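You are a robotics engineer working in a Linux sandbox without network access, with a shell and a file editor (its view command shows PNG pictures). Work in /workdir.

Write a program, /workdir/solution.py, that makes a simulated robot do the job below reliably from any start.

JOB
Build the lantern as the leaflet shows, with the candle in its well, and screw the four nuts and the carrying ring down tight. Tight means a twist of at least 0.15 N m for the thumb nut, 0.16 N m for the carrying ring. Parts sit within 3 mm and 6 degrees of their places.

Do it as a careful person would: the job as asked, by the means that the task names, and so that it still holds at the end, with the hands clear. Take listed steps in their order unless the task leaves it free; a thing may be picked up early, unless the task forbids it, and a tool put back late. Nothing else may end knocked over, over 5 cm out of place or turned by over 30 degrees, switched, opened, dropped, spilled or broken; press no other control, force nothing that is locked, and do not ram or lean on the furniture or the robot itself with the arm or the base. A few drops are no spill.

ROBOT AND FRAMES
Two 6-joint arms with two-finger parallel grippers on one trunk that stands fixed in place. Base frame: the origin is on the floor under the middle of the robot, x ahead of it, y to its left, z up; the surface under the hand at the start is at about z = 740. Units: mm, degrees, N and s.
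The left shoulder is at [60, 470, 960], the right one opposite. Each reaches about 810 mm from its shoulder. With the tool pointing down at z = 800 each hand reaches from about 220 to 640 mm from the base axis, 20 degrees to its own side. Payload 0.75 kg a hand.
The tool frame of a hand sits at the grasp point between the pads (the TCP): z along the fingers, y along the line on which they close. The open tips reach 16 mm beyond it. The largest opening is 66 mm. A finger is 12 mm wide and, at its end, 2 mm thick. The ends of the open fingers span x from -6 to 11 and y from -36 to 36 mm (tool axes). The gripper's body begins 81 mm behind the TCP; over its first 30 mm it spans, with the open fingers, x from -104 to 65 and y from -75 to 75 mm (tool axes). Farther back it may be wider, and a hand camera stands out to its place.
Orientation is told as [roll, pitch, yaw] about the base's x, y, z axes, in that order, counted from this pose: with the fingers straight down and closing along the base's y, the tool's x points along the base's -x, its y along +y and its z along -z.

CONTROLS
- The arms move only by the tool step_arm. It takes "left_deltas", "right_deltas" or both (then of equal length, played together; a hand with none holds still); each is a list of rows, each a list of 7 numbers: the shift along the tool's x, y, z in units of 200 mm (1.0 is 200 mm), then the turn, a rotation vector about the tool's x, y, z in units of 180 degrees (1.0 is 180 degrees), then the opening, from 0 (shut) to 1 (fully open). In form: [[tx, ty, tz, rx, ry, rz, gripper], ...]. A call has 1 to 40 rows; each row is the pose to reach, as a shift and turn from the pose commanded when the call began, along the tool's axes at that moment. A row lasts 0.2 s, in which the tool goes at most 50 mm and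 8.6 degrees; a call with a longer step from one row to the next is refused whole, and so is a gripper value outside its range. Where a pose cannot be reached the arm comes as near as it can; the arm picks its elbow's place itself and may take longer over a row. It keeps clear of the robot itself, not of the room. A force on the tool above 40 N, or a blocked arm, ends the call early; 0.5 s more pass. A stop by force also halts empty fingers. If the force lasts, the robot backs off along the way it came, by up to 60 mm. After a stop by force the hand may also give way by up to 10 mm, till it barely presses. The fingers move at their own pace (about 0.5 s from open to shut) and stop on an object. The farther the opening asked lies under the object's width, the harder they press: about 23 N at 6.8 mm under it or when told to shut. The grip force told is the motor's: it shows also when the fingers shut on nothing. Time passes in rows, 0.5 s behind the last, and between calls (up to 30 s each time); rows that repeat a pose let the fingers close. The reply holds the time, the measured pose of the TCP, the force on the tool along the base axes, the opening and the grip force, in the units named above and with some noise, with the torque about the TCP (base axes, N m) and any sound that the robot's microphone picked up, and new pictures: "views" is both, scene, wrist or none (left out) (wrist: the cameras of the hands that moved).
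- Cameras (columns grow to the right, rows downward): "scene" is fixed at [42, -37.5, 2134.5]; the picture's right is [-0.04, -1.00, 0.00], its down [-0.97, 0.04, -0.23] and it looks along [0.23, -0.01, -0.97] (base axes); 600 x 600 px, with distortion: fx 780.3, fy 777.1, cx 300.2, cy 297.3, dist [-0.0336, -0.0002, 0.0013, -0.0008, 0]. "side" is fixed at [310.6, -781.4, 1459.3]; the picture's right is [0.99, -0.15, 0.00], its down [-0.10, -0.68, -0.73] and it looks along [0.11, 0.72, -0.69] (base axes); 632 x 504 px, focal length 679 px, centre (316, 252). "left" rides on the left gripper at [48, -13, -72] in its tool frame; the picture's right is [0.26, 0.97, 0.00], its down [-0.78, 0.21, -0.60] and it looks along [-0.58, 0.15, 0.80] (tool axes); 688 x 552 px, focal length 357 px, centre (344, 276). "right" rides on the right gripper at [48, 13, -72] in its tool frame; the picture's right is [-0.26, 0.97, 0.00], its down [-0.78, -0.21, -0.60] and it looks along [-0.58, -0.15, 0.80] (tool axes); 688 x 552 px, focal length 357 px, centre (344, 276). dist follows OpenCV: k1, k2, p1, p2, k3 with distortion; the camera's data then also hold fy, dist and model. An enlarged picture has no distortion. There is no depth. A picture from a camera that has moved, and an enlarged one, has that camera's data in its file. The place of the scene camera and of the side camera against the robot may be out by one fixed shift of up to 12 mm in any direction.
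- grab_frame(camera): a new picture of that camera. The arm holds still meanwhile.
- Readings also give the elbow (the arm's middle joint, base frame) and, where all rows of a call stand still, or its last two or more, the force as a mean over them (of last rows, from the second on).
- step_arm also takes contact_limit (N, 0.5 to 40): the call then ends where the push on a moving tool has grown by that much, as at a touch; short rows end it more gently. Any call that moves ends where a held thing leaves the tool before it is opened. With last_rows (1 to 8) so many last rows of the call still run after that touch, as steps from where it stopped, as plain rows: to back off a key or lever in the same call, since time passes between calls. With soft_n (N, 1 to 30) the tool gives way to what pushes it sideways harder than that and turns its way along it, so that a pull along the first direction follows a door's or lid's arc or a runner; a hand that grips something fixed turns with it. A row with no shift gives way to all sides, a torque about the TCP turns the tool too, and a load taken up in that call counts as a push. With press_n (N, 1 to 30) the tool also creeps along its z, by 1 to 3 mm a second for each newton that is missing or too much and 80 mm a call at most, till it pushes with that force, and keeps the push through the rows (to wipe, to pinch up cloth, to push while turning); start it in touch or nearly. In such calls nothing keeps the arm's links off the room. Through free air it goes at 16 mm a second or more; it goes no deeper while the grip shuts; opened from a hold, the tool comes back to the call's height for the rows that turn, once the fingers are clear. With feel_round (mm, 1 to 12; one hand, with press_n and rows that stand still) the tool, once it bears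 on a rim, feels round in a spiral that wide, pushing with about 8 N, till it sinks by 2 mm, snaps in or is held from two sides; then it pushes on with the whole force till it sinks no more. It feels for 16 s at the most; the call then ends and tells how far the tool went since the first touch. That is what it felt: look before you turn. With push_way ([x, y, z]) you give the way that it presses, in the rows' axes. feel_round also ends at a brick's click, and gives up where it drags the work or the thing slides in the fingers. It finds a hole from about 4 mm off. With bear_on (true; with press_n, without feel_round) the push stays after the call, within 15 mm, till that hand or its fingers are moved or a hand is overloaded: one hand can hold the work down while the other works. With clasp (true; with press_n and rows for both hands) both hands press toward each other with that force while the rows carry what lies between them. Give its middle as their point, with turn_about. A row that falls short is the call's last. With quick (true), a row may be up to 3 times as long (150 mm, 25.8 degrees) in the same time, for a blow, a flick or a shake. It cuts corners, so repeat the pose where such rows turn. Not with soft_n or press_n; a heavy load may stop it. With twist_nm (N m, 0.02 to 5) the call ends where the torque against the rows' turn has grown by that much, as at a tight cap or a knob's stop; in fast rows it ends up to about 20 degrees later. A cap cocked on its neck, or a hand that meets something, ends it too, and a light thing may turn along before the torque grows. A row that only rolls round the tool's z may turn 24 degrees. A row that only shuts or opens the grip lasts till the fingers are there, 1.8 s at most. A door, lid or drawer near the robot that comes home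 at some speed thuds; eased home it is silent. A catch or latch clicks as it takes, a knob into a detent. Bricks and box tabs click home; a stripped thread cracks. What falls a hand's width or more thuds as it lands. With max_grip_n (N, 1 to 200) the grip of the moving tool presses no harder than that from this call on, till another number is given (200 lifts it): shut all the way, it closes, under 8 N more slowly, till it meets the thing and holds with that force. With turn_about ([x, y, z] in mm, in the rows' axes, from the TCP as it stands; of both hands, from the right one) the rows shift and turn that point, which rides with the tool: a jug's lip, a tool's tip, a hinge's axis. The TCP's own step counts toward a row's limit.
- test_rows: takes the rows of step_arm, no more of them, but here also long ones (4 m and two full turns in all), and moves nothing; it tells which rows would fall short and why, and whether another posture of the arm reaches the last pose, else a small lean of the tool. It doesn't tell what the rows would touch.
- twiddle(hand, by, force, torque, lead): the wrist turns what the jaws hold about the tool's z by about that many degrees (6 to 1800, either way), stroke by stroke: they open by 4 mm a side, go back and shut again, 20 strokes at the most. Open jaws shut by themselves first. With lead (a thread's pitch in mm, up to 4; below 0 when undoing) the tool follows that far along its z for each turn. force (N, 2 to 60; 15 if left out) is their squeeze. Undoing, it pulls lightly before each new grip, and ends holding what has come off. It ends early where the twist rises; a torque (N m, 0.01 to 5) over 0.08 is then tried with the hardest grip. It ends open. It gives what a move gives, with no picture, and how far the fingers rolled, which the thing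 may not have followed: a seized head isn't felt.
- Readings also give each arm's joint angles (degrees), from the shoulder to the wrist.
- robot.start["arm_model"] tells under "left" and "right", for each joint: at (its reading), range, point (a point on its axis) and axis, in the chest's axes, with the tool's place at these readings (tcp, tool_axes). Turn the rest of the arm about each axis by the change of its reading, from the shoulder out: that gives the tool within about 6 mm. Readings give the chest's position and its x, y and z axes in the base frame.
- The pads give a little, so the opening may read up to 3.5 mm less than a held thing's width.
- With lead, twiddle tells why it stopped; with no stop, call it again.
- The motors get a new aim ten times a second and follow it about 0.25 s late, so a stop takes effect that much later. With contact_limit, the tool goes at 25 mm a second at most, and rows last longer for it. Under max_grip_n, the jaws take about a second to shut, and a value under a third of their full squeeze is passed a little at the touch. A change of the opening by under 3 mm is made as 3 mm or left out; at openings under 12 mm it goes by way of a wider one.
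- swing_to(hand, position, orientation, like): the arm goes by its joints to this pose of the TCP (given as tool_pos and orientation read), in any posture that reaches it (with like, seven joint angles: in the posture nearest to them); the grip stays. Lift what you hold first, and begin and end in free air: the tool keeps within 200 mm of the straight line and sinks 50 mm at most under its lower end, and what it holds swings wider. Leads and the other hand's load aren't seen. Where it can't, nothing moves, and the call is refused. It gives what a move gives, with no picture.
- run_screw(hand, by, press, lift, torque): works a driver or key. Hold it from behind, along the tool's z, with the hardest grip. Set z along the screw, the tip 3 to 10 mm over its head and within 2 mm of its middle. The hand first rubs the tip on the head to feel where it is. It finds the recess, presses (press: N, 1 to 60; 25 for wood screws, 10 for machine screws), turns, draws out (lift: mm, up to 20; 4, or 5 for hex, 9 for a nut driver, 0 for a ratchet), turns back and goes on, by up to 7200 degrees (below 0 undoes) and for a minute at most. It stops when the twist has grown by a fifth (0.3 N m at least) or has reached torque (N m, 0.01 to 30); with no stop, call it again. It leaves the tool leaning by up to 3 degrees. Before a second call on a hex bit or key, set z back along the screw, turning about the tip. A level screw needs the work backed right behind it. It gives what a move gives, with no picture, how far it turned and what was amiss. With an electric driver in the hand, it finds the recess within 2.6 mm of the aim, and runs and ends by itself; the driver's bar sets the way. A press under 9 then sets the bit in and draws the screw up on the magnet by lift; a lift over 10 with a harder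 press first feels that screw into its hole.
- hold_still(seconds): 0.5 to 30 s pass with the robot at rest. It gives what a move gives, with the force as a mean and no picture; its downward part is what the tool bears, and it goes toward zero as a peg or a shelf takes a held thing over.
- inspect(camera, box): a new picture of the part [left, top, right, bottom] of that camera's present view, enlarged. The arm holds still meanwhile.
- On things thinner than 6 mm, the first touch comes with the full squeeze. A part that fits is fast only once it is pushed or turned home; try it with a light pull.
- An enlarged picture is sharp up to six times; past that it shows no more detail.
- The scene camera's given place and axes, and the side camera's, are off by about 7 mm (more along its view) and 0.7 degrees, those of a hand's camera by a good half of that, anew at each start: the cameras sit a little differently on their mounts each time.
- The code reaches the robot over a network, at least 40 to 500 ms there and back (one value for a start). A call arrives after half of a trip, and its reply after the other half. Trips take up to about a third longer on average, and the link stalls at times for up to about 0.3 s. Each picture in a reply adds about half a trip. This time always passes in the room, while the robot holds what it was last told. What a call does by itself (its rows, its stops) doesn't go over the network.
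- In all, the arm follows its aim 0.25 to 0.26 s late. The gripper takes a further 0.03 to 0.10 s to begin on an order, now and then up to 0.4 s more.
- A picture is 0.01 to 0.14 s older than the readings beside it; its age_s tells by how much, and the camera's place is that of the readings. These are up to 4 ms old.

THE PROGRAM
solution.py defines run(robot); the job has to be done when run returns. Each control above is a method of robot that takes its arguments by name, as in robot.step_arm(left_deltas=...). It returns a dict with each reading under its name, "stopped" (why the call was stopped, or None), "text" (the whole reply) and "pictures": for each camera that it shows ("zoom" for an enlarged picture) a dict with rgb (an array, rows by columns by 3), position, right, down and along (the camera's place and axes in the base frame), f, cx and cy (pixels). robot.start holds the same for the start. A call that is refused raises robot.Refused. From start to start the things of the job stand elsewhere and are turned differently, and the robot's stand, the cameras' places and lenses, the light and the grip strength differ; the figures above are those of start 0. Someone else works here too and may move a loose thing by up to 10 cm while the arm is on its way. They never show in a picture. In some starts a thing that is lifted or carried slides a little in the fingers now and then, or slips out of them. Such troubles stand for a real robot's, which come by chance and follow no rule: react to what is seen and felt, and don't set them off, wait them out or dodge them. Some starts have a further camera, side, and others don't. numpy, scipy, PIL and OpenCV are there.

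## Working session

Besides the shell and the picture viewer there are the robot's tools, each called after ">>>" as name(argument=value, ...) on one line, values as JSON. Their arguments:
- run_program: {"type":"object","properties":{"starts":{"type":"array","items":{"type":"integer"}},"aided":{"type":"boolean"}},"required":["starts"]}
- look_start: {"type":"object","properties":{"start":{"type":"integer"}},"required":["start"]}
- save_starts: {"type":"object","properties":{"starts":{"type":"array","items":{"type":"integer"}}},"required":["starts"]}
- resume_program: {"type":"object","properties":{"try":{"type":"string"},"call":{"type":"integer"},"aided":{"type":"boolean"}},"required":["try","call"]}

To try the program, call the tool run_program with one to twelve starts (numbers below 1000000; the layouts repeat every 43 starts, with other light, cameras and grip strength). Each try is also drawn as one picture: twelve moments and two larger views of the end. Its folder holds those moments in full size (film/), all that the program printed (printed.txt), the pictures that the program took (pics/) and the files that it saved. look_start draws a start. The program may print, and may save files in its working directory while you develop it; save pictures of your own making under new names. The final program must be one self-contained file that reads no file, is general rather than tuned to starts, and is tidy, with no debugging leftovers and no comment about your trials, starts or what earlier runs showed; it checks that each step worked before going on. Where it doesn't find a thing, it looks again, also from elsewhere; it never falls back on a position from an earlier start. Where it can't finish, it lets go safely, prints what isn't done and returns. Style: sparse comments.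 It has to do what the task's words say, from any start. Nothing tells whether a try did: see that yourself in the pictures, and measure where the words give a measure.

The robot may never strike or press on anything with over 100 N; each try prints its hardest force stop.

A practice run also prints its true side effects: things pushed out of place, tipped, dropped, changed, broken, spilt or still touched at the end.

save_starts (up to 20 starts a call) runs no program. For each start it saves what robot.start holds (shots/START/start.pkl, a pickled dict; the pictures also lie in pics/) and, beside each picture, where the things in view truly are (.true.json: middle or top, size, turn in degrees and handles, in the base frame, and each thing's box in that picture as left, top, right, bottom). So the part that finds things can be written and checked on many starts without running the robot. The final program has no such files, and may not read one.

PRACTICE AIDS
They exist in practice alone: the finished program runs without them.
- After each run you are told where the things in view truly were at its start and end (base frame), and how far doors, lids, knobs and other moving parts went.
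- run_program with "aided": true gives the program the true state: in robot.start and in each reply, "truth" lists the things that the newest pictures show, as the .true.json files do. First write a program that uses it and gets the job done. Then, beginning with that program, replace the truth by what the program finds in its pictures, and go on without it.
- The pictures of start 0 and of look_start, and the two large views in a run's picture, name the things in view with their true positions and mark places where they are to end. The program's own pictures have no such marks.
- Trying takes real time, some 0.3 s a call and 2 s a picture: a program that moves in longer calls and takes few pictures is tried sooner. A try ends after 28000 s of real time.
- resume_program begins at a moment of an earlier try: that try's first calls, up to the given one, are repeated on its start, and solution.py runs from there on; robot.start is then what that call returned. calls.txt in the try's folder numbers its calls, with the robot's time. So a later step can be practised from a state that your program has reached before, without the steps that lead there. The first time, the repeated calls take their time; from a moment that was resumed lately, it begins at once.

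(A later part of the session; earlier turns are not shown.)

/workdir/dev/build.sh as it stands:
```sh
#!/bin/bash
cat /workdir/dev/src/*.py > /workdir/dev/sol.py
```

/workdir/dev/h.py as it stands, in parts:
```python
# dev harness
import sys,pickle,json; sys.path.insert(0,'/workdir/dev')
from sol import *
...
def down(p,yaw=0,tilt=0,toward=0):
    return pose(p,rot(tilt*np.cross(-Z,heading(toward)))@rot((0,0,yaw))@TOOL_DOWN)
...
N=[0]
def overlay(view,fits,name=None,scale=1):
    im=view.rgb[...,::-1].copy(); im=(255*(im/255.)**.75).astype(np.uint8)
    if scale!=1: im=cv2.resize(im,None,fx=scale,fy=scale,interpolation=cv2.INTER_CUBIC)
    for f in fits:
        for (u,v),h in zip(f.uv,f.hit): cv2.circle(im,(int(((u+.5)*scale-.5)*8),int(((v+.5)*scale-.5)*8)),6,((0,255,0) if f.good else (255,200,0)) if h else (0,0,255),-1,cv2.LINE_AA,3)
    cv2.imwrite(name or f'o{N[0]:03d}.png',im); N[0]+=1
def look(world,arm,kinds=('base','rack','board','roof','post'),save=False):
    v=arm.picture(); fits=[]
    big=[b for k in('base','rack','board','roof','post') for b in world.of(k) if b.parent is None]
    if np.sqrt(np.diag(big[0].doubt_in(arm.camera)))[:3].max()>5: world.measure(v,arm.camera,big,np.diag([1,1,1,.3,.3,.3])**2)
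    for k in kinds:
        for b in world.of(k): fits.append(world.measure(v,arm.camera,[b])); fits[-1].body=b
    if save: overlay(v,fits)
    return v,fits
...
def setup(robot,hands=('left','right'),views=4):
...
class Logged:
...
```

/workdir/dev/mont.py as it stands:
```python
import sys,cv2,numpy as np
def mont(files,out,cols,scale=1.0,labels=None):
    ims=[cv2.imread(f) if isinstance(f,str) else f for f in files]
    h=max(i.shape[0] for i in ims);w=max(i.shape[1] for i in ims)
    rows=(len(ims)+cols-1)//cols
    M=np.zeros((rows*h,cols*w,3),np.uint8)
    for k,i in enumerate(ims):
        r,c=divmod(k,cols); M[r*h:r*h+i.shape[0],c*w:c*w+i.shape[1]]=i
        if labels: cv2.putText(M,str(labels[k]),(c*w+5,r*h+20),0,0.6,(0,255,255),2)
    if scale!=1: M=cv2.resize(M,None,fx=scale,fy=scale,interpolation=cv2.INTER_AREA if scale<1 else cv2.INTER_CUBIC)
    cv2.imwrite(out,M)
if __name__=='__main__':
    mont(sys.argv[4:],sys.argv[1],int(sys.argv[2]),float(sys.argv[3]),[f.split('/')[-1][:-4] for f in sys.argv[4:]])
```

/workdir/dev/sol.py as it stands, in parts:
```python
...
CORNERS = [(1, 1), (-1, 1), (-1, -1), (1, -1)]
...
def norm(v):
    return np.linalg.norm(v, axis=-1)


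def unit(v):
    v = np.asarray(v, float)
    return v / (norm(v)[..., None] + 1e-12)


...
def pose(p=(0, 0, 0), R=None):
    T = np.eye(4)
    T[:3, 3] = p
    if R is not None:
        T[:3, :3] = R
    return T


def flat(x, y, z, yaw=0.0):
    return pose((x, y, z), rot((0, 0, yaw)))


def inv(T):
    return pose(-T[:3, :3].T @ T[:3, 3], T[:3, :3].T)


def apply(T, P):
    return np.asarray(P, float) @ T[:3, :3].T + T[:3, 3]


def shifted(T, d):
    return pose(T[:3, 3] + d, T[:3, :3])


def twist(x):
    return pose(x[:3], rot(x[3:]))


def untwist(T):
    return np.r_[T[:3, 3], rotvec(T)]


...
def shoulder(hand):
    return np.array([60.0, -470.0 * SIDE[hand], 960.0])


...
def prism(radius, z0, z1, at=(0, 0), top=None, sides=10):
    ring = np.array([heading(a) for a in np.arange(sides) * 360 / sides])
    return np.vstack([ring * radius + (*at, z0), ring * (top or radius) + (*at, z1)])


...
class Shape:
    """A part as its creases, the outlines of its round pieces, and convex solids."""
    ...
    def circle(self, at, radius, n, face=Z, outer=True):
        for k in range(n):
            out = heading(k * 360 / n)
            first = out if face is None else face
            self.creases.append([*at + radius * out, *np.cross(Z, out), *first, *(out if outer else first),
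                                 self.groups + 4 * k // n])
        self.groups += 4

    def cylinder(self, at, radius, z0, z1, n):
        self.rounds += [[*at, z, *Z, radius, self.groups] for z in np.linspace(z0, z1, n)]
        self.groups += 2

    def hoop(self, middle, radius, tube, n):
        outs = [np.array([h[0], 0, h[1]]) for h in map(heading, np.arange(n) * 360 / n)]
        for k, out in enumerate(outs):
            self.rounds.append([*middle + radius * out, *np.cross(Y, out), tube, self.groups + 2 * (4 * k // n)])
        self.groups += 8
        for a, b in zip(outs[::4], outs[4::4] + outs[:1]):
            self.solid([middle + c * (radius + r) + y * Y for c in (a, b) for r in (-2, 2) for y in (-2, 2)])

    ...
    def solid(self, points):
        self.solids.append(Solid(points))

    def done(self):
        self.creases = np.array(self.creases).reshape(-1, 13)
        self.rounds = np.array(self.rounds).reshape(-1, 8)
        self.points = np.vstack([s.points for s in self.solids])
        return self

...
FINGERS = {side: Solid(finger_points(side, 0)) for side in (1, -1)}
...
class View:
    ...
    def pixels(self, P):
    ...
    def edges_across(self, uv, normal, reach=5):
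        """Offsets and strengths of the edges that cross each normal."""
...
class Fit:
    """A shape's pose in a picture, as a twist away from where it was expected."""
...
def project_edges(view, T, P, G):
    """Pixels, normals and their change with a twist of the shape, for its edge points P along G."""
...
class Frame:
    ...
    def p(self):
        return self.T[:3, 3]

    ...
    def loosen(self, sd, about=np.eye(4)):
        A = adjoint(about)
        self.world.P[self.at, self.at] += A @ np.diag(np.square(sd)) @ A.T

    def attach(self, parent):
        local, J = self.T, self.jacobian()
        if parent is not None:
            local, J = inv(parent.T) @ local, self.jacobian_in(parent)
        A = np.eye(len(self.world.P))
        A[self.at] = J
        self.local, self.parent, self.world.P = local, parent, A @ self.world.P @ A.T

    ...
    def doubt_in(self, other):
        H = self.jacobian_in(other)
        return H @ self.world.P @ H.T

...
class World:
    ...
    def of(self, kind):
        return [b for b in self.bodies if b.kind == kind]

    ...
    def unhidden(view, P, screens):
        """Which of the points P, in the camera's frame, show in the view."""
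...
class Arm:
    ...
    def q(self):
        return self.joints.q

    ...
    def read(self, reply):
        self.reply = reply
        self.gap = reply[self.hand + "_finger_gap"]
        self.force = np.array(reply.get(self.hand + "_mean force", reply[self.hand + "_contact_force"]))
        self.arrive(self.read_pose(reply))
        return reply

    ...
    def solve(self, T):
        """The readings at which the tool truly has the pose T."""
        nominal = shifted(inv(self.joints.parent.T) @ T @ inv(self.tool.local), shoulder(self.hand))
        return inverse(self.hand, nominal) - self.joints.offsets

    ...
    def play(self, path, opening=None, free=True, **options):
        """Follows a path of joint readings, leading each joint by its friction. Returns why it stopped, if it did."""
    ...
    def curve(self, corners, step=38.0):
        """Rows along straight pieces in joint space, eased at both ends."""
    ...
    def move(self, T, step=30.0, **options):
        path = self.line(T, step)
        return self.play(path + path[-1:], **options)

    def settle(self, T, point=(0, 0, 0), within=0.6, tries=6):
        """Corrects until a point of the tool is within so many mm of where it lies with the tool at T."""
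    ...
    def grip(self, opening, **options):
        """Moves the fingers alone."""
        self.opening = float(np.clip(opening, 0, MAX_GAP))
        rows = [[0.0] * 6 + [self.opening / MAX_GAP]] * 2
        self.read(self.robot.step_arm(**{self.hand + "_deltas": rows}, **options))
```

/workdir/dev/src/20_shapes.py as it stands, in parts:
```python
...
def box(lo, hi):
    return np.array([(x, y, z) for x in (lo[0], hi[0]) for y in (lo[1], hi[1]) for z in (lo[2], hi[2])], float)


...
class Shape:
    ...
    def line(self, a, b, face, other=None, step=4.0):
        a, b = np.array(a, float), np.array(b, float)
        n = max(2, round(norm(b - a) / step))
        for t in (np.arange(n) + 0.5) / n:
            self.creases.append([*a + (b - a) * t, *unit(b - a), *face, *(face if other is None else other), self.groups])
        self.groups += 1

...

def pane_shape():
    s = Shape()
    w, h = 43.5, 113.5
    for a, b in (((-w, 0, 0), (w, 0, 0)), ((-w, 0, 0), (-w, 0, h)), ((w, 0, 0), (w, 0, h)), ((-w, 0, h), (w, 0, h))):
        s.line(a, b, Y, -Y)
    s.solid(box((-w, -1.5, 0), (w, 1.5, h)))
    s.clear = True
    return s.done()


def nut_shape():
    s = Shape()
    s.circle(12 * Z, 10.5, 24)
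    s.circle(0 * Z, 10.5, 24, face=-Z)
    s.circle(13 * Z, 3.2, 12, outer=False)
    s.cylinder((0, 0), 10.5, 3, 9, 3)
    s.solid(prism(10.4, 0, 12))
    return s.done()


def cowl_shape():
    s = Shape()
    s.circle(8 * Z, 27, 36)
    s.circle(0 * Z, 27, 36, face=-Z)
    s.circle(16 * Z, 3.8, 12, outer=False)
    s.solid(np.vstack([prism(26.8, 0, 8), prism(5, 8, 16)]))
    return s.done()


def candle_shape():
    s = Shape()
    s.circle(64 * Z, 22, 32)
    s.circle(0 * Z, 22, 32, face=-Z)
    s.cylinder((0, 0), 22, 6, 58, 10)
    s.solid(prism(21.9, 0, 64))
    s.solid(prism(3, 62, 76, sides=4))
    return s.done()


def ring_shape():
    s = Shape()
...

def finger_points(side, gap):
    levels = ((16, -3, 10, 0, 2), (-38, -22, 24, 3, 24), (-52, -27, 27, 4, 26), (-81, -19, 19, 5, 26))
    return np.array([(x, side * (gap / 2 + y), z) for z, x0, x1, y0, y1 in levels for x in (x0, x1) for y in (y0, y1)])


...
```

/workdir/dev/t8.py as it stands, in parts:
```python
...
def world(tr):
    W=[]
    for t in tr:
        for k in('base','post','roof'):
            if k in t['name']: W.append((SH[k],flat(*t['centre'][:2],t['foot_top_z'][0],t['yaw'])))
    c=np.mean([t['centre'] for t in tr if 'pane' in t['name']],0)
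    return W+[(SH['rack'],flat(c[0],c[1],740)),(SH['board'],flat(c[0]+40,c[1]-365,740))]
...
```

```bash
cd /workdir; sed -n '1,8p;28,75p' runs/012_start0/log.txt | cut -c1-230; tail -1 runs/012_start0/log.txt; python3 dev/mont.py view/a.png 4 0.55 $(ls runs/012_start0/k0*.png | awk 'NR%2==0')
```

```text
#1 [0] L  20r [241.3, 456.5, -111.2, -8.1, -5.7, -20.1, 66.0] -> t4.7 [129.0, 658.8, 1116.6] [6.3, -6.9, 19.5] F[1.1, 1.1, 1.2] M[0.12, -0.03, 0.02] gap 66.0 g0.1
#2 [2] R  23r [209.2, -545.8, -85.5, 8.4, -5.7, 20.1, 66.0] -> t9.9 [128.9, -658.6, 1114.7] [-6.2, -6.7, -19.6] F[0.1, -1.4, 1.2] M[0.1, -0.02, -0.01] gap 66.0 g0.2
#3 [5] grab_frame {'camera': 'scene'}
#4 [6] L  19r [23.5, -523.7, 7.2, 10.0, 1.7, 73.3, 66.0] -> t14.5 [286.9, 166.1, 1042.6] [0.3, 1.3, -53.5] F[-1.0, 2.2, -1.6] M[0.02, 0.03, 0.02] gap 66.0 g0.0
#5 [8] grab_frame {'camera': 'left'}
#6 [9] L  12r [-49.9, -10.5, -16.7, 18.9, -24.3, -68.2, 66.0] -> t18.5 [309.9, 116.4, 1052.3] [-25.6, -8.1, 18.0] F[1.7, -2.8, 0.9] M[0.09, 0.03, 0.0] gap 66.0 g0.0
#7 [11] grab_frame {'camera': 'left'}
#8 [12] L  25r [-10.0, -12.8, 16.1, 1.9, 9.0, 169.9, 66.0] -> t24.7 [323.1, 104.2, 1050.5] [21.4, 2.9, -153.3] F[-1.8, 1.6, -1.6] M[-0.02, -0.05, 0.01] gap 66.0 g0.1
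#28 [39] R  2r [0.1, 0.5, 0.7, -0.1, 0.1, 0.5, 66.0] -> t64.7 [232.4, -44.2, 888.8] [-8.8, -11.3, 53.3] F[0.3, -1.9, -0.7] M[0.02, -0.01, 0.05] gap 66.0 g0.1
#29 [39] R  2r [3.4, -1.4, 0.8, 0.3, 0.6, -0.0, 66.0] -> t65.8 [232.1, -44.7, 888.6] [-8.8, -11.1, 53.1] F[-0.2, -0.4, -0.2] M[0.05, -0.04, 0.03] gap 66.0 g0.1
#30 [40] grab_frame {'camera': 'right'}
#31 [41] inspect {'camera': 'right', 'box': [254, 80, 429, 220]}
#32 [41] R  16r [-22.1, -81.8, 3.2, -22.0, -3.4, -58.9, 66.0] -> t70.2 [310.0, -78.5, 904.5] [2.6, -11.6, 112.4] F[-0.2, 0.2, 1.2] M[-0.07, 0.01, 0.01] gap 66.0 g0.1
#33 [43] R  2r [-0.9, 1.3, 0.5, 0.2, 0.6, -0.2, 66.0] -> t71.3 [308.0, -78.1, 902.7] [2.3, -10.9, 113.0] F[1.0, 0.8, 1.1] M[-0.07, 0.06, -0.03] gap 66.0 g0.0
#34 [44] R  2r [0.4, -2.5, -5.7, 0.2, -0.6, 0.6, 66.0] -> t72.3 [309.5, -79.9, 903.1] [2.8, -11.0, 112.2] F[-0.6, -1.3, -0.3] M[0.01, -0.05, 0.0] gap 66.0 g0.0
#35 [44] R  2r [-3.1, -0.6, -3.2, 1.0, -0.1, -1.2, 66.0] -> t73.5 [310.2, -78.7, 903.3] [2.4, -11.2, 112.5] F[-0.1, -0.4, -0.7] M[-0.05, 0.05, 0.0] gap 66.0 g0.1
#36 [45] R  2r [0.4, 2.0, -2.3, -0.2, 0.2, 0.3, 66.0] -> t74.5 [309.6, -78.5, 903.2] [2.4, -11.2, 112.6] F[2.7, 2.5, -0.2] M[0.01, 0.04, 0.02] gap 66.0 g0.3
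#37 [45] grab_frame {'camera': 'right'}
#38 [46] inspect {'camera': 'right', 'box': [256, 77, 431, 217]}
#39 [46] R  19r [-68.7, 19.0, 54.8, 17.3, 14.5, 78.3, 66.0] -> t79.5 [259.2, -13.2, 876.8] [-9.2, -0.7, 34.0] F[0.2, 0.2, 0.9] M[-0.05, 0.05, -0.01] gap 66.0 g0.0
#40 [49] R  2r [0.1, 2.9, -1.4, -0.6, 0.1, 0.0, 66.0] -> t80.6 [259.1, -12.5, 874.8] [-9.0, -0.7, 33.9] F[-0.9, -2.1, 0.5] M[-0.08, 0.02, 0.0] gap 66.0 g0.0
#41 [49] R  2r [1.0, 1.1, -6.5, -0.2, -0.2, -0.4, 66.0] -> t81.6 [257.5, -12.8, 876.7] [-9.2, -0.3, 33.9] F[-0.1, -3.1, -0.5] M[0.05, -0.05, 0.04] gap 66.0 g0.2
#42 [50] R  2r [-0.9, -2.3, -1.3, -0.4, -0.4, 0.3, 66.0] -> t82.6 [257.8, -11.5, 875.6] [-8.9, -0.7, 34.0] F[0.8, 3.1, 0.0] M[-0.08, 0.02, -0.03] gap 66.0 g0.0
#43 [51] R  2r [1.2, -1.5, -1.5, 0.2, 0.3, 0.1, 66.0] -> t83.7 [256.9, -13.0, 874.5] [-8.8, -0.2, 34.1] F[1.9, 3.9, -0.4] M[0.01, -0.02, -0.01] gap 66.0 g0.0
#44 [51] R  2r [-4.0, 0.3, -4.0, -0.0, -0.9, 0.6, 66.0] -> t84.7 [258.6, -13.1, 876.0] [-9.0, -0.4, 33.7] F[0.2, -0.4, -1.0] M[0.09, 0.0, 0.04] gap 66.0 g0.1
#45 [52] R  2r [1.0, 2.7, 0.9, -0.2, -0.3, -0.8, 66.0] -> t85.8 [258.3, -12.0, 876.8] [-9.1, -0.6, 33.9] F[0.7, -1.2, -0.6] M[-0.02, 0.02, -0.02] gap 66.0 g0.0
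#46 [52] grab_frame {'camera': 'right'}
#47 [53] inspect {'camera': 'right', 'box': [255, 78, 430, 218]}
#48 [54] R  19r [168.1, -282.3, 110.3, -12.6, 17.7, 7.6, 66.0] -> t90.7 [289.6, -344.2, 813.6] [4.1, 15.2, 25.9] F[0.1, -0.5, 0.8] M[-0.06, 0.05, 0.01] gap 66.0 g0.1
#49 [56] R  2r [0.6, -0.2, -8.1, 1.1, -0.9, -0.2, 66.0] -> t91.8 [288.9, -344.5, 814.9] [3.0, 15.2, 26.1] F[2.0, 1.1, -2.1] M[0.06, -0.04, 0.01] gap 66.0 g0.1
#50 [57] R  2r [-2.0, -2.6, -2.3, -0.1, -0.4, 0.1, 66.0] -> t92.9 [290.5, -346.4, 816.2] [3.1, 14.9, 26.1] F[2.2, 0.5, -2.6] M[-0.01, 0.05, -0.02] gap 66.0 g0.1
#51 [57] grab_frame {'camera': 'right'}
#52 [58] inspect {'camera': 'right', 'box': [255, 77, 430, 217]}
#53 [59] R  21r [32.9, -24.8, -21.6, -1.0, -16.4, -73.9, 66.0] -> t98.4 [280.1, -379.9, 850.7] [5.7, -11.7, 98.4] F[1.0, -0.1, 1.6] M[0.01, 0.07, 0.03] gap 66.0 g0.1
#54 [61] R  2r [0.8, -4.6, -2.8, 0.4, 0.3, 0.3, 66.0] -> t99.4 [281.2, -380.3, 849.5] [5.8, -11.6, 98.1] F[-1.5, -1.1, 0.7] M[0.04, -0.02, -0.03] gap 66.0 g0.1
#55 [62] R  2r [-0.6, -1.2, -4.9, 0.8, 0.1, -0.3, 66.0] -> t100.4 [282.1, -381.7, 850.9] [5.7, -11.2, 98.1] F[-0.2, -0.5, -2.1] M[0.01, -0.09, -0.01] gap 66.0 g0.1
#56 [62] R  2r [-1.8, -0.4, 0.8, 0.0, -0.3, -0.4, 66.0] -> t101.5 [282.6, -379.7, 851.6] [5.6, -11.2, 98.1] F[-0.1, -0.3, -1.4] M[-0.01, 0.08, -0.02] gap 66.0 g0.0
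#57 [63] R  2r [2.4, 4.0, 3.6, -0.7, -0.1, 0.3, 66.0] -> t102.5 [282.9, -380.2, 851.3] [5.3, -11.7, 98.3] F[0.2, -0.1, 0.1] M[0.01, 0.03, 0.01] gap 66.0 g0.1
#58 [63] R  2r [-0.1, 0.9, 1.0, -0.8, 0.4, 0.0, 66.0] -> t103.6 [280.3, -381.6, 850.2] [6.2, -11.3, 98.0] F[-0.7, -1.1, 0.5] M[-0.01, -0.08, -0.06] gap 66.0 g0.1
#59 [64] R  2r [-1.8, -5.4, -3.8, 1.5, -0.3, -0.5, 66.0] -> t104.6 [282.8, -379.6, 850.2] [5.5, -11.6, 98.2] F[-0.3, 0.1, -0.9] M[-0.01, 0.08, 0.05] gap 66.0 g0.0
#60 [64] grab_frame {'camera': 'right'}
#61 [65] inspect {'camera': 'right', 'box': [257, 76, 432, 216]}
#62 [66] R  13r [0.5, -19.2, 6.8, -11.7, -1.4, -22.1, 66.0] -> t108.4 [307.3, -375.5, 847.1] [10.8, -15.8, 120.8] F[0.9, -0.3, 1.1] M[-0.03, 0.06, 0.03] gap 66.0 g0.1
#63 [67] R  2r [-1.3, -0.1, -1.4, 0.4, 0.1, -0.2, 66.0] -> t109.5 [305.7, -375.2, 846.1] [10.9, -15.9, 120.7] F[0.3, 0.7, 0.9] M[-0.03, 0.04, 0.03] gap 66.0 g0.1
#64 [68] R  2r [-0.4, -1.9, -3.8, 0.6, 0.2, -0.2, 66.0] -> t110.5 [305.8, -374.5, 846.0] [10.7, -15.9, 121.1] F[1.9, -0.5, -1.7] M[0.0, 0.07, 0.03] gap 66.0 g0.0
#65 [68] grab_frame {'camera': 'right'}
#66 [69] inspect {'camera': 'right', 'box': [256, 78, 431, 218]}
#67 [70] R  27r [69.0, 350.7, -245.5, 35.9, 1.4, 141.0, 66.0] -> t117.0 [126.5, -658.3, 1119.0] [-6.9, -7.0, -19.9] F[0.0, -1.3, 0.9] M[0.08, -0.01, 0.0] gap 66.0 g0.1
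#68 [73] L  14r [-33.5, -407.7, 23.6, 10.2, 4.6, 20.0, 66.0] -> t120.4 [297.5, 297.9, 1045.4] [-1.3, -0.6, -0.2] F[-1.2, 1.0, -0.9] M[0.02, 0.0, -0.03] gap 66.0 g0.0
#69 [75] L  9r [-137.0, -8.0, 168.8, 1.4, 14.9, 25.4, 66.0] -> t122.9 [442.3, 281.7, 883.8] [-5.6, 12.5, -26.5] F[1.1, 0.1, 1.4] M[0.04, 0.06, -0.02] gap 66.0 g0.0
#70 [76] L  2r [1.9, -3.0, -9.5, -0.5, -1.5, 0.2, 66.0] -> t123.9 [439.9, 281.9, 881.4] [-5.4, 12.5, -26.4] F[3.6, -1.3, 0.6] M[-0.02, 0.07, 0.04] gap 66.0 g0.0
#71 [76] L  2r [0.8, -0.8, -2.8, 0.2, 0.0, 0.5, 66.0] -> t125.1 [440.6, 281.7, 884.3] [-5.4, 12.1, -26.7] F[3.3, -1.5, -0.9] M[-0.01, -0.04, -0.01] gap 66.0 g0.1
#72 [77] grab_frame {'camera': 'left'}
#73 [78] inspect {'camera': 'left', 'box': [252, 80, 427, 220]}
#74 [78] L  14r [101.5, -2.6, 27.3, -12.3, -34.8, 23.0, 66.0] -> t129.2 [344.7, 323.1, 891.4] [10.3, -23.4, -51.2] F[0.1, 0.4, 1.8] M[0.04, 0.06, 0.0] gap 66.0 g0.1
#75 [80] L  2r [0.8, 0.4, 2.4, 0.2, 0.1, -0.1, 66.0] -> t130.2 [345.6, 322.5, 888.1] [10.0, -23.5, -51.3] F[-0.7, 0.2, 1.0] M[-0.02, -0.06, 0.01] gap 66.0 g0.1
#124 [117] inspect {'camera': 'left', 'box': [192, 30, 492, 270]}
```

View /workdir/view/a.png

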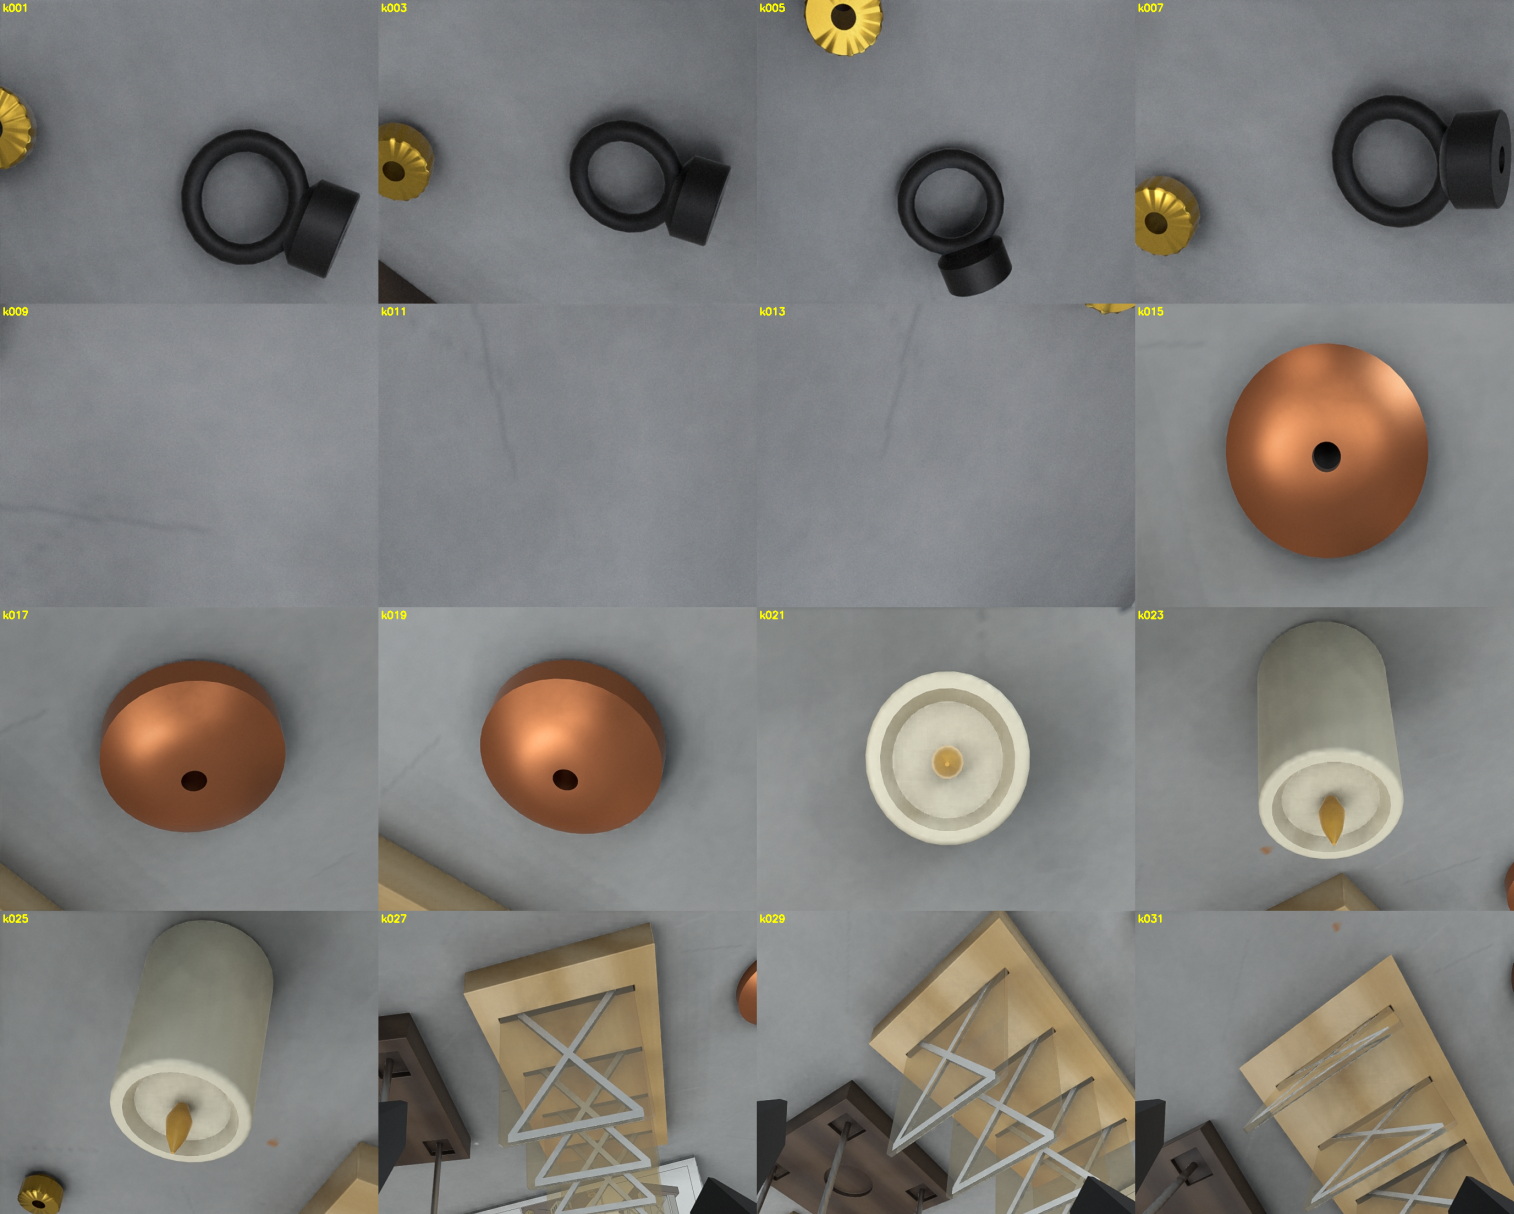

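```bash
cd /workdir; cat > dev/dims.py <<'E'
import sys,glob; sys.path.insert(0,'/workdir/dev')
from h import *
from scipy.optimize import least_squares
from mont import mont
def load(f):
    k=pickle.load(open(f,'rb')); v=View(dict(rgb=k['rgb'],right=X,down=Y,along=Z,position=np.zeros(3),f=k['f'][0],cx=k['c'][0]+.5,cy=k['c'][1]+.5)); v.k=k; return v
def fitdims(files,build,p0,T0,sdT,sdp=2,reach=(14,10,6,4,3,3),out='view/a.png',cols=3,scale=.7,sdc=(.3,.3,.3,.03,.03,.03)):
    V=[load(f) for f in files]; n=len(p0); x=np.zeros(n+6+6*len(V)); sd=np.r_[np.ones(n)*sdp,sdT,np.tile(sdc,len(V))]
    def Tc(x,i): return inv(V[i].k['cam']@twist(x[n+6+6*i:n+12+6*i]))@T0@twist(x[n:n+6])
    def pts(s,T,i):
        s2=s; eye=inv(T)[:3,3]; c=s.creases; r=s.rounds
        ray=unit(eye-c[:,:3]); ok=[np.maximum((ray*c[:,6:9]).sum(1),(ray*c[:,9:12]).sum(1))>.08]; P=[c[:,:3]]; G=[c[:,3:6]]
        ray=eye-r[:,:3]; ray-=(ray*r[:,3:6]).sum(1,keepdims=True)*r[:,3:6]; cos=np.minimum(r[:,6:7]/(norm(ray)[:,None]+1e-9),.99); ray=unit(ray)
        for sg in(1,-1): P.append(r[:,:3]+r[:,6:7]*(cos*ray+sg*np.sqrt(1-cos**2)*np.cross(r[:,3:6],ray))); G.append(r[:,3:6]); ok.append(cos[:,0]<.8)
        return np.vstack(P),np.vstack(G),np.concatenate(ok)
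    for R in reach:
        s=build(p0+x[:n]); obs=[]
        for i,v in enumerate(V):
            T=Tc(x,i); P,G,ok=pts(s,T,i); F=inv(v.k['cam'])@v.k['tool']
            sc=[(T,so,-.15) for so in s.solids if not s.clear]+[(F@pose(sg*v.k['gap']/2*Y),so,.6) for sg,so in FINGERS.items()]
            ok&=World.unhidden(v,apply(T,P),sc); uv,nr,_=project_edges(v,T,P[ok],G[ok])
            off,st=v.edges_across(uv,nr,R); k=(st*np.exp(-.5*(off/(R*.6))**2)).argmax(1); r=np.arange(len(uv))
            obs.append((ok,uv+off[r,k][:,None]*nr,nr,st[r,k]))
        def res(x):
            s=build(p0+x[:n]); o=[x/sd]
            for i,(ok,t,nr,w) in enumerate(obs):
                T=Tc(x,i); o.append(w*((V[i].pixels(apply(T,pts(s,T,i)[0][ok]))-t)*nr).sum(1)/.7)
            return np.concatenate(o)
        x=least_squares(res,x,loss='cauchy',f_scale=max(1,R/4),x_scale=sd,max_nfev=6,diff_step=None).x
    print('p',p0+x[:n],'pose',untwist(T0@twist(x[n:n+6])),'twist',x[n:n+6]); ims=[]; s=build(p0+x[:n])
    for i,(ok,t,nr,w) in enumerate(obs):
        T=Tc(x,i); uv=V[i].pixels(apply(T,pts(s,T,i)[0][ok])); f=Fit(0,0,(w>.35)&(abs(((uv-t)*nr).sum(1))<1.2),uv); f.good=1; overlay(V[i],[f],'/tmp/o.png'); ims.append(cv2.imread('/tmp/o.png'))
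    return ims
K=lambda *a:[f'runs/012_start0/k{i:03d}.pkl' for i in a]
if __name__=='__main__':
    def ring(p):
        s=Shape(); s.circle(p[1]*Z,p[0],24); s.circle(0*Z,p[0],24,face=-Z); s.cylinder((0,0),p[0],3,11,4); s.solid(prism(p[0]-.1,0,p[1])); s.hoop(p[2]*Z,p[3],p[4],32); s.circle(0*Z,p[5],12,face=-Z,outer=False); return s.done()
    v=load(K(1)[0])
    def hit(v,uv,z): 
        C=v.k['cam']; d=C[:3,:3]@np.r_[(np.array(uv)-v.c)/v.f,1]; return C[:3,3]+d*(z-C[2,3])/d[2]
    a=hit(v,np.array([341,236])/.55,752); b=hit(v,np.array([245,197])/.55,746); z=unit(b-a); xx=unit(np.cross(Z,z)); print(a,b)
    ims=fitdims(K(0,1,2,3,4,5,6,7),ring,np.array([12,14,31,15.5,3,3.]),pose(a,np.array([xx,np.cross(z,xx),z]).T),[3,3,3,10,10,10],reach=(20,14,10,6,4,3,3))[1::2]
    def cowl(p):
        s=Shape(); s.circle(p[1]*Z,p[0],36); s.circle(0*Z,p[0],36,face=-Z); s.circle(p[2]*Z,p[3],12,outer=False); s.solid(np.vstack([prism(p[0]-.2,0,p[1]),prism(4,8,p[2])])); return s.done()
    ims+=fitdims(K(14,15,16,17,18,19),cowl,np.array([27,9,16,3.6]),flat(418,289,740),[2,2,.2,.01,.01,.01])[1::2]
    def candle(p):
        s=Shape(); s.circle(p[1]*Z,p[0]-.4,32); s.circle(p[1]*Z,p[2],32,outer=False); s.circle(0*Z,p[0],32,face=-Z); s.cylinder((0,0),p[0],6,54,10); s.solid(prism(p[0]-.5,0,p[1])); return s.done()
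    ims+=fitdims(K(20,21,22,23,24,25),candle,np.array([22,63,17.5]),flat(271,254,740),[2,2,.2,.01,.01,.01])[1::2]
    mont(ims,'view/a.png',4,.55)
E
python3 dev/dims.py
```

```text
[262.    22.33 752.  ] [275.75  -1.94 746.  ]
p [11.84 13.68 28.95 14.95  2.86  3.36] pose [262.13  22.44 754.38 101.8   27.62  20.93] twist [ 0.17  2.32 -0.53  2.46  0.5  -0.42]
p [27.04  8.56 15.62  3.75] pose [417.96 289.13 740.4    0.    -0.     0.  ] twist [-0.04  0.13  0.4   0.   -0.    0.  ]
p [22.12 61.7  17.95] pose [270.7 254.4 740.1  -0.    0.   -0. ] twist [-0.3  0.4  0.1 -0.   0.  -0. ]
```

View /workdir/view/a.png

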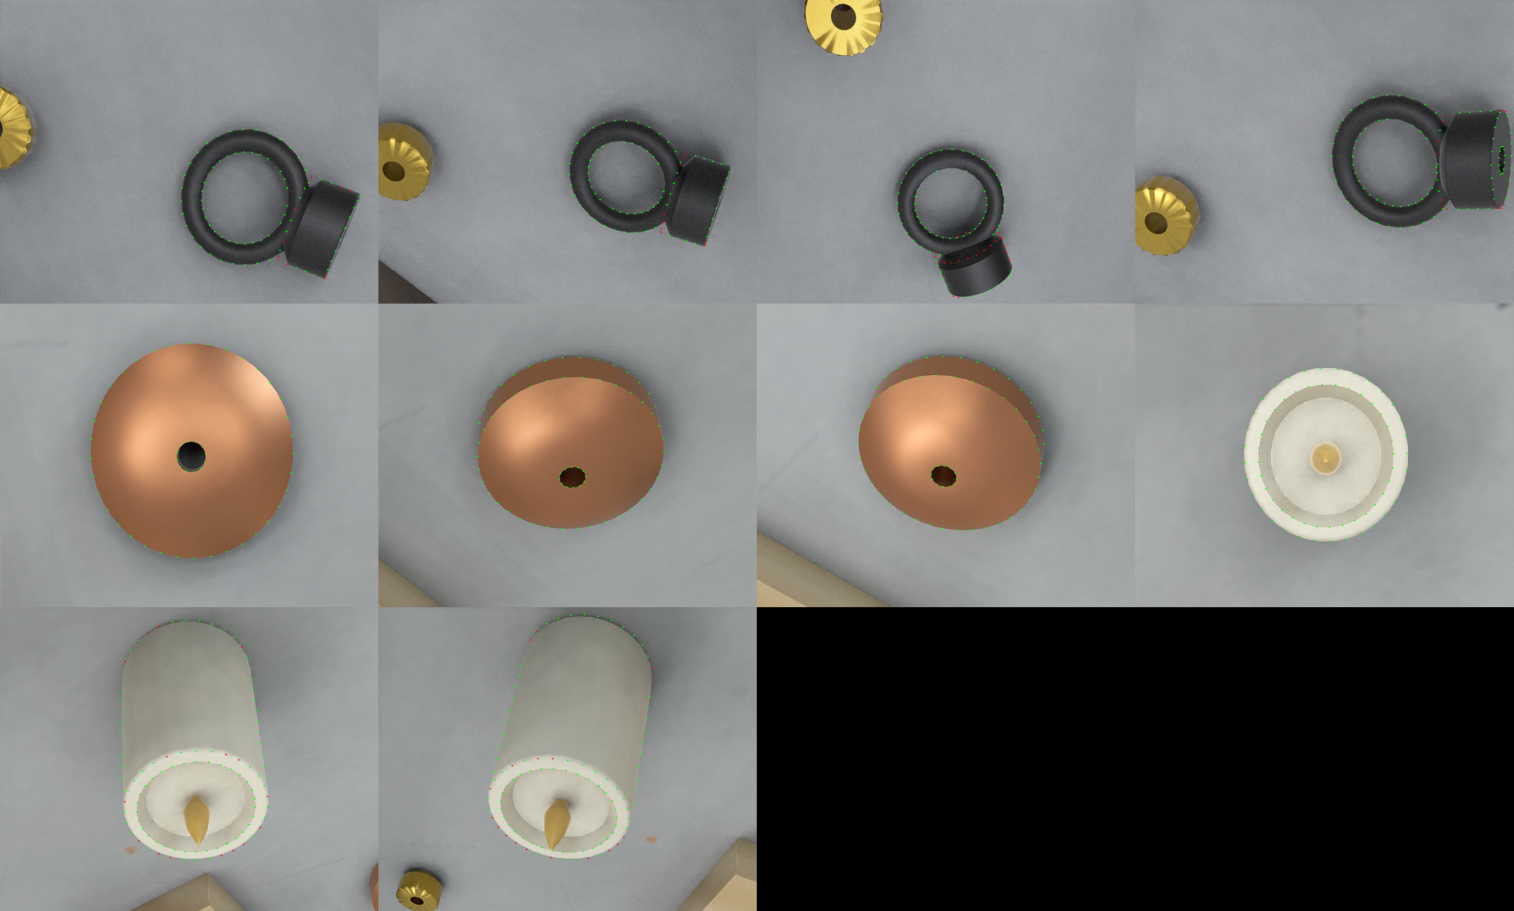

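View /workdir/runs/012_start0/k027.png

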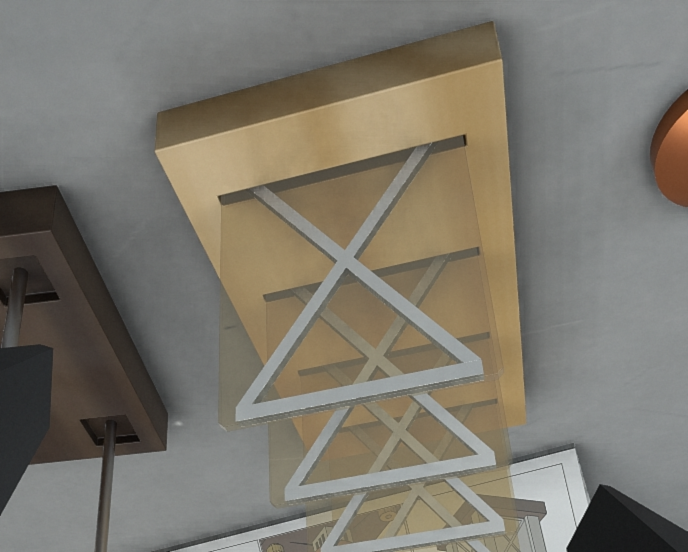

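```bash
cd /workdir; cat > dev/t13.py <<'E'
from dims import *
ims=[]
for f,px in zip(K(27,29),(378.5,378.5)):
    v=load(f); a,z=np.meshgrid(np.arange(-50,50,.15),np.arange(120,-5,-.15)); P=np.stack([a*0+px,150+a,746+z],-1)
    uv=v.pixels(apply(inv(v.k['cam']),P)).astype(np.float32); im=cv2.remap(v.rgb[...,::-1],uv[...,0],uv[...,1],cv2.INTER_CUBIC)
    for k in range(-40,50,10):
        x=int((k+50)/.15); im[:,x]=im[:,x]*.7; cv2.putText(im,str(k),(x-10,12),0,.35,(0,255,255))
    for k in range(0,120,10):
        y=int((120-k)/.15); im[y]=im[y]*.7; cv2.putText(im,str(k),(0,y),0,.35,(0,255,255))
    ims.append(im)
mont(ims,'view/a.png',2)
E
python3 dev/t13.py
```

```text
(no output)
```

View /workdir/view/a.png

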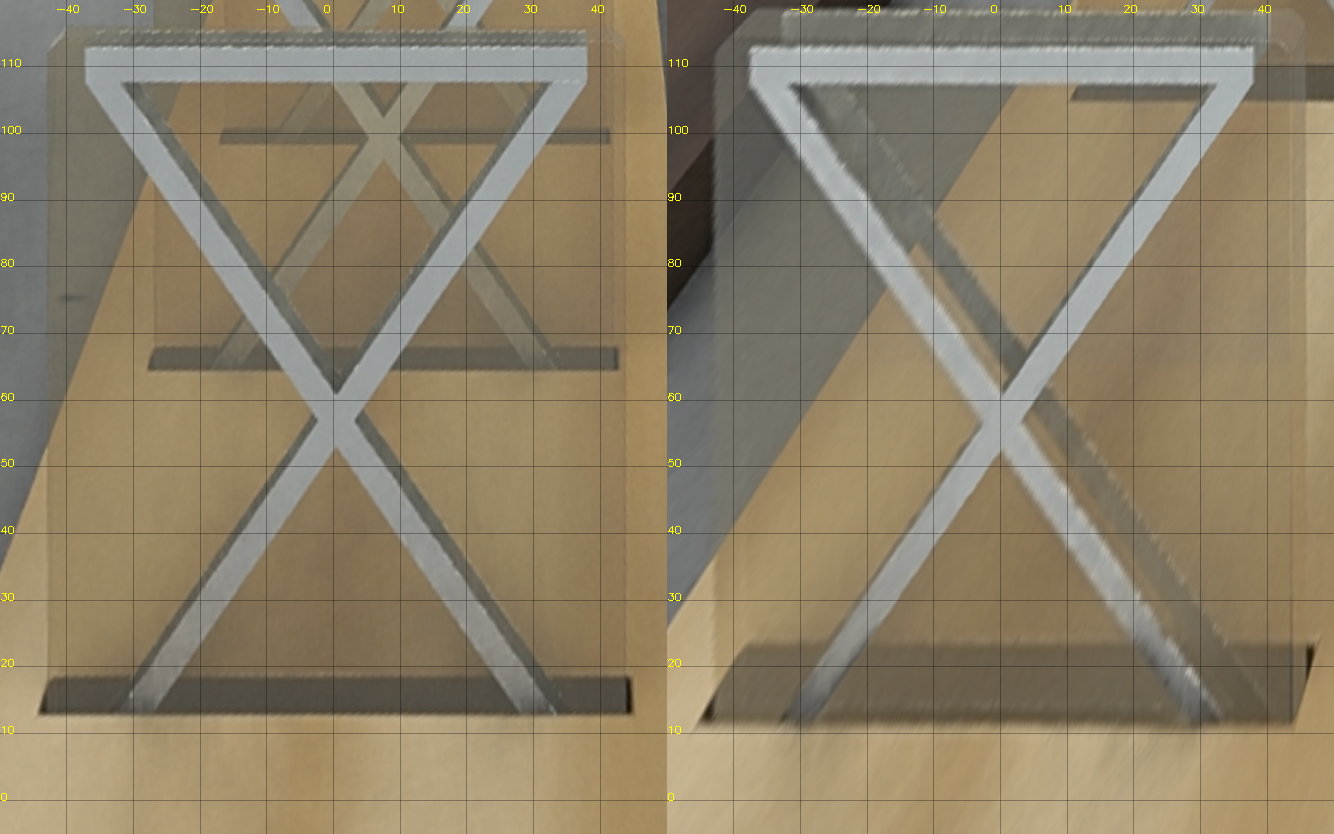

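```bash
cd /workdir; python3 - <<'E'
s=open('dev/src/20_shapes.py').read()
a=s.index("def pane_shape"); b=s.index("def finger_points")
s=s[:a]+'''def pane_shape():
    s = Shape()
    s.clear = True
    for face in (Y, -Y):
        def bar(x0, z0, x1, z1, step=5):
            s.line((x0, 1.55 * face[1], z0), (x1, 1.55 * face[1], z1), face, step=step)
        for up in (1, -1):
            bar(-37.6, 56.8 + up * 55.8, 37.6, 56.8 + up * 55.8)
            bar(-31, 56.8 + up * 50.8, 31, 56.8 + up * 50.8)
            for a in (1, -1):
                bar(a * 2.45, 56.8, a * 37.4, 56.8 + up * 50.8)
                bar(0, 56.8 + up * 3.55, a * 32.5, 56.8 + up * 50.8)
        for a in (1, -1):
            bar(a * 43.5, 4, a * 43.5, 110, step=8)
    s.solid(box((-43.5, -1.5, 0), (43.5, 1.5, 113.6)))
    return s.done()


def nut_shape():
    s = Shape()
    s.circle(10 * Z, 10.5, 24)
    s.circle(0 * Z, 10.5, 24, face=-Z)
    s.circle(13 * Z, 3.3, 12, outer=False)
    s.cylinder((0, 0), 10.5, 2.5, 7.5, 3)
    s.solid(np.vstack([prism(10.4, 0, 10), prism(4, 10, 13)]))
    return s.done()


def cowl_shape():
    s = Shape()
    s.circle(9 * Z, 27, 36)
    s.circle(0 * Z, 27, 36, face=-Z)
    s.circle(16 * Z, 3.75, 12, outer=False)
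    s.solid(np.vstack([prism(26.8, 0, 9), prism(5, 9, 16)]))
    return s.done()


def candle_shape():
    s = Shape()
    s.circle(61.5 * Z, 21.8, 32)
    s.circle(62 * Z, 18, 24, outer=False)
    s.circle(0 * Z, 22, 32, face=-Z)
    s.cylinder((0, 0), 22, 6, 56, 10)
    s.solid(prism(21.6, 0, 61.8))
    s.solid(prism(3, 60, 76, sides=4))
    return s.done()


def ring_shape():
    s = Shape()
    s.circle(12 * Z, 11.9, 24, face=None)
    s.circle(0 * Z, 11.9, 24, face=-Z)
    s.circle(0 * Z, 3.35, 8, face=-Z, outer=False)
    s.cylinder((0, 0), 11.9, 2, 10, 4)
    s.solid(np.vstack([prism(11.8, 0, 12), prism(8, 12, 14)]))
    s.hoop(29 * Z, 15, 2.9, 32)
    return s.done()


'''+s[b:]
open('dev/src/20_shapes.py','w').write(s)
E
bash dev/build.sh
cat >> dev/h.py <<'E'
def spy(robot,p,w=40,cam='side',name=None):
    c=robot.start['pictures'][cam]; v=View(c); u=v.pixels(apply(inv(v.told),p)); u=np.clip(u,w+1,(v.w-w-1,v.h-w-1))
    r=robot.inspect(camera=cam,box=[int(u[0]-w),int(u[1]-w),int(u[0]+w),int(u[1]+w)])
    cv2.imwrite(name or f'o{N[0]:03d}.png',(255*(r['pictures']['zoom']['rgb'][...,::-1]/255.)**.75).astype(np.uint8)); N[0]+=1
    return r
def go(a,T,z=1030):
    up=lambda T:a.solve(pose([*T[:2,3],max(T[2,3],z)],T[:3,:3]))
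    path=a.curve([up(a.T),up(T),a.solve(T)]); return a.play(path+path[-1:])
def err(a,b,target): return untwist(inv(target)@b.T)
E
cat > solution.py <<'E'
import sys; sys.path.insert(0,'/workdir/dev')
from h import *
def run(robot):
    robot=Logged(robot); world,A=setup(robot,('right',)); a=A['right']; L=robot.note
    base=world.of('base')[0]
    post=min(world.of('post'),key=lambda b:norm(b.p-shoulder('right')))
    k=min(range(4),key=lambda k:norm(apply(base.T,(*(50*np.array(CORNERS[k])),0))-shoulder('right')))
    seat=flat(*(50*np.array(CORNERS[k])),20,180+90*k)
    best=None
    for yaw in (0,90,180,270):
        G=down((0,0,108),yaw); c=max(abs(a.solve(post.T@G)[5]),abs(a.solve(base.T@seat@G)[5]))
        if best is None or c<best[0]: best=c,G
    G=best[1]; a.opening=44
    go(a,shifted(post.T@G,45*Z),1000); v,f=look(world,a,save=True)
    a.settle(shifted(post.T@G,32*Z),within=1); a.move(post.T@G); a.settle(post.T@G,within=1); L('in hand',untwist(inv(post.T@G)@a.T))
    a.grip(0); post.attach(a.tool); post.loosen((2,2,.5,1.5,1.5,3)); before=post.local
    spy(robot,post.p+Z*100)
    a.move(shifted(a.T,40*Z)); v,f=look(world,a,save=True); L('held',untwist(inv(before)@post.local),np.sqrt(np.diag(post.doubt_in(a.camera))))
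    target=lambda h:base.T@seat@pose(Z*(137+h))@inv(post.local)
    go(a,target(12),1020); v,f=look(world,a,save=True); L('held',untwist(inv(before)@post.local),np.sqrt(np.diag(post.doubt_in(base))))
    foot=post.local[:3,3]
    a.settle(target(4),foot,.7); v,f=look(world,a,save=True); L('err',err(a,post,base.T@seat),np.sqrt(np.diag(post.doubt_in(base))))
    spy(robot,post.p,25); spy(robot,post.p,25,'scene')
    for i in range(3):
        s=a.move(target(-2-4*i),step=2,contact_limit=4,free=False); L('err',s,err(a,post,base.T@seat))
        if s: break
    spy(robot,post.p,25)
    a.read(robot.step_arm(right_deltas=[[0]*7]*2,press_n=8,feel_round=3)); a.aim=a.q.copy(); L('err',err(a,post,base.T@seat))
    spy(robot,post.p,60); v,f=look(world,a,save=True); L('err',err(a,post,base.T@seat))
    for h in(-60,-100,-130,-140):
        if target(h)[2,3]>a.T[2,3]: continue
        s=a.move(target(h),step=5,contact_limit=8,free=False); L('err',s,err(a,post,base.T@seat))
        if s: break
    spy(robot,post.p+Z*50,60)
    a.grip(40); a.move(shifted(a.T,60*Z)); spy(robot,base.p+Z*50,70)
E
```

```text
(no output)
```

>>> run_program(starts=[0], aided=true)

```text
start 0: the program ran to its end; ended at 84 s after 45 calls; force stops 0; side effects: none; picture: runs/013_start0/film.png
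truly, at the start (base frame, mm): lantern base middle [433.0, -37.0, 819.0], turned 172.0 degrees; grooved corner post middle [460.0, -180.0, 810.0], turned -90.0 degrees; lantern pane middle [380.0, 150.0, 803.0], turned -90.0 degrees; grooved corner post middle [530.0, -180.0, 810.0], turned 0.0 degrees; lantern pane middle [430.0, 150.0, 803.0], turned -90.0 degrees; grooved corner post middle [460.0, -250.0, 810.0], turned 0.0 degrees; lantern pane middle [480.0, 150.0, 803.0], turned -90.0 degrees; grooved corner post middle [530.0, -250.0, 810.0], turned 90.0 degrees; lantern pane middle [530.0, 150.0, 803.0], turned -90.0 degrees; flameless pillar candle middle [271.0, 254.0, 778.0], turned -132.0 degrees; lantern roof middle [497.0, -363.0, 774.0], turned 167.0 degrees; copper cowl middle [418.0, 289.0, 748.0], turned 6.0 degrees; thumb nut middle [316.0, -59.0, 746.0], turned 127.0 degrees; thumb nut middle [268.0, -346.0, 746.0], turned -88.0 degrees; thumb nut middle [237.0, 107.0, 746.0], turned 133.0 degrees; thumb nut middle [270.0, -98.0, 746.0], turned 33.0 degrees
truly, at the end (base frame, mm): lantern base middle [433.0, -37.0, 819.0], turned 172.0 degrees; grooved corner post middle [460.0, -180.0, 810.0], turned -90.0 degrees; lantern pane middle [380.0, 150.0, 803.0], turned -90.0 degrees; grooved corner post middle [530.0, -180.0, 810.0], turned 0.0 degrees; lantern pane middle [430.0, 150.0, 803.0], turned -90.0 degrees; grooved corner post middle [376.0, -80.0, 824.0], turned -8.0 degrees; lantern pane middle [480.0, 150.0, 803.0], turned -90.0 degrees; grooved corner post middle [530.0, -250.0, 810.0], turned 90.0 degrees; lantern pane middle [530.0, 150.0, 803.0], turned -90.0 degrees; flameless pillar candle middle [271.0, 254.0, 778.0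], turned -132.0 degrees; lantern roof middle [497.0, -363.0, 774.0], turned 167.0 degrees; copper cowl middle [418.0, 289.0, 748.0], turned 6.0 degrees; thumb nut middle [316.0, -59.0, 746.0], turned 127.0 degrees; thumb nut middle [268.0, -346.0, 746.0], turned -88.0 degrees; thumb nut middle [237.0, 107.0, 746.0], turned 133.0 degrees; thumb nut middle [270.0, -98.0, 746.0], turned 33.0 degrees
right [('base', 0.92), ('rack', 0.85), ('board', 0.99), ('roof', 0.92), ('post', 0.9), ('post', 0.96), ('post', 0.69)] [4.12 3.99 3.29 0.4  0.39 0.4 ]
right [('base', 0.91), ('rack', 0.89)] [0.8  1.88 2.58 0.22 0.16 0.37]
right [('base', 0.86), ('board', 0.94), ('roof', 0.96), ('post', 0.95), ('post', 0.86), ('post', 0.89), ('post', 0.78)] [0.43 0.43 1.13 0.09 0.13 0.37]
right [('base', 0.9), ('rack', 0.81), ('board', 1.0), ('roof', 0.94), ('post', 0.89), ('post', 0.74)] [1.42 0.93 0.98 0.08 0.11 0.38]
right [-0.59 -0.15 -0.2   1.84  0.4  -1.94] [ 1.93  3.82 -3.   -0.29 -0.01 -0.11]
```

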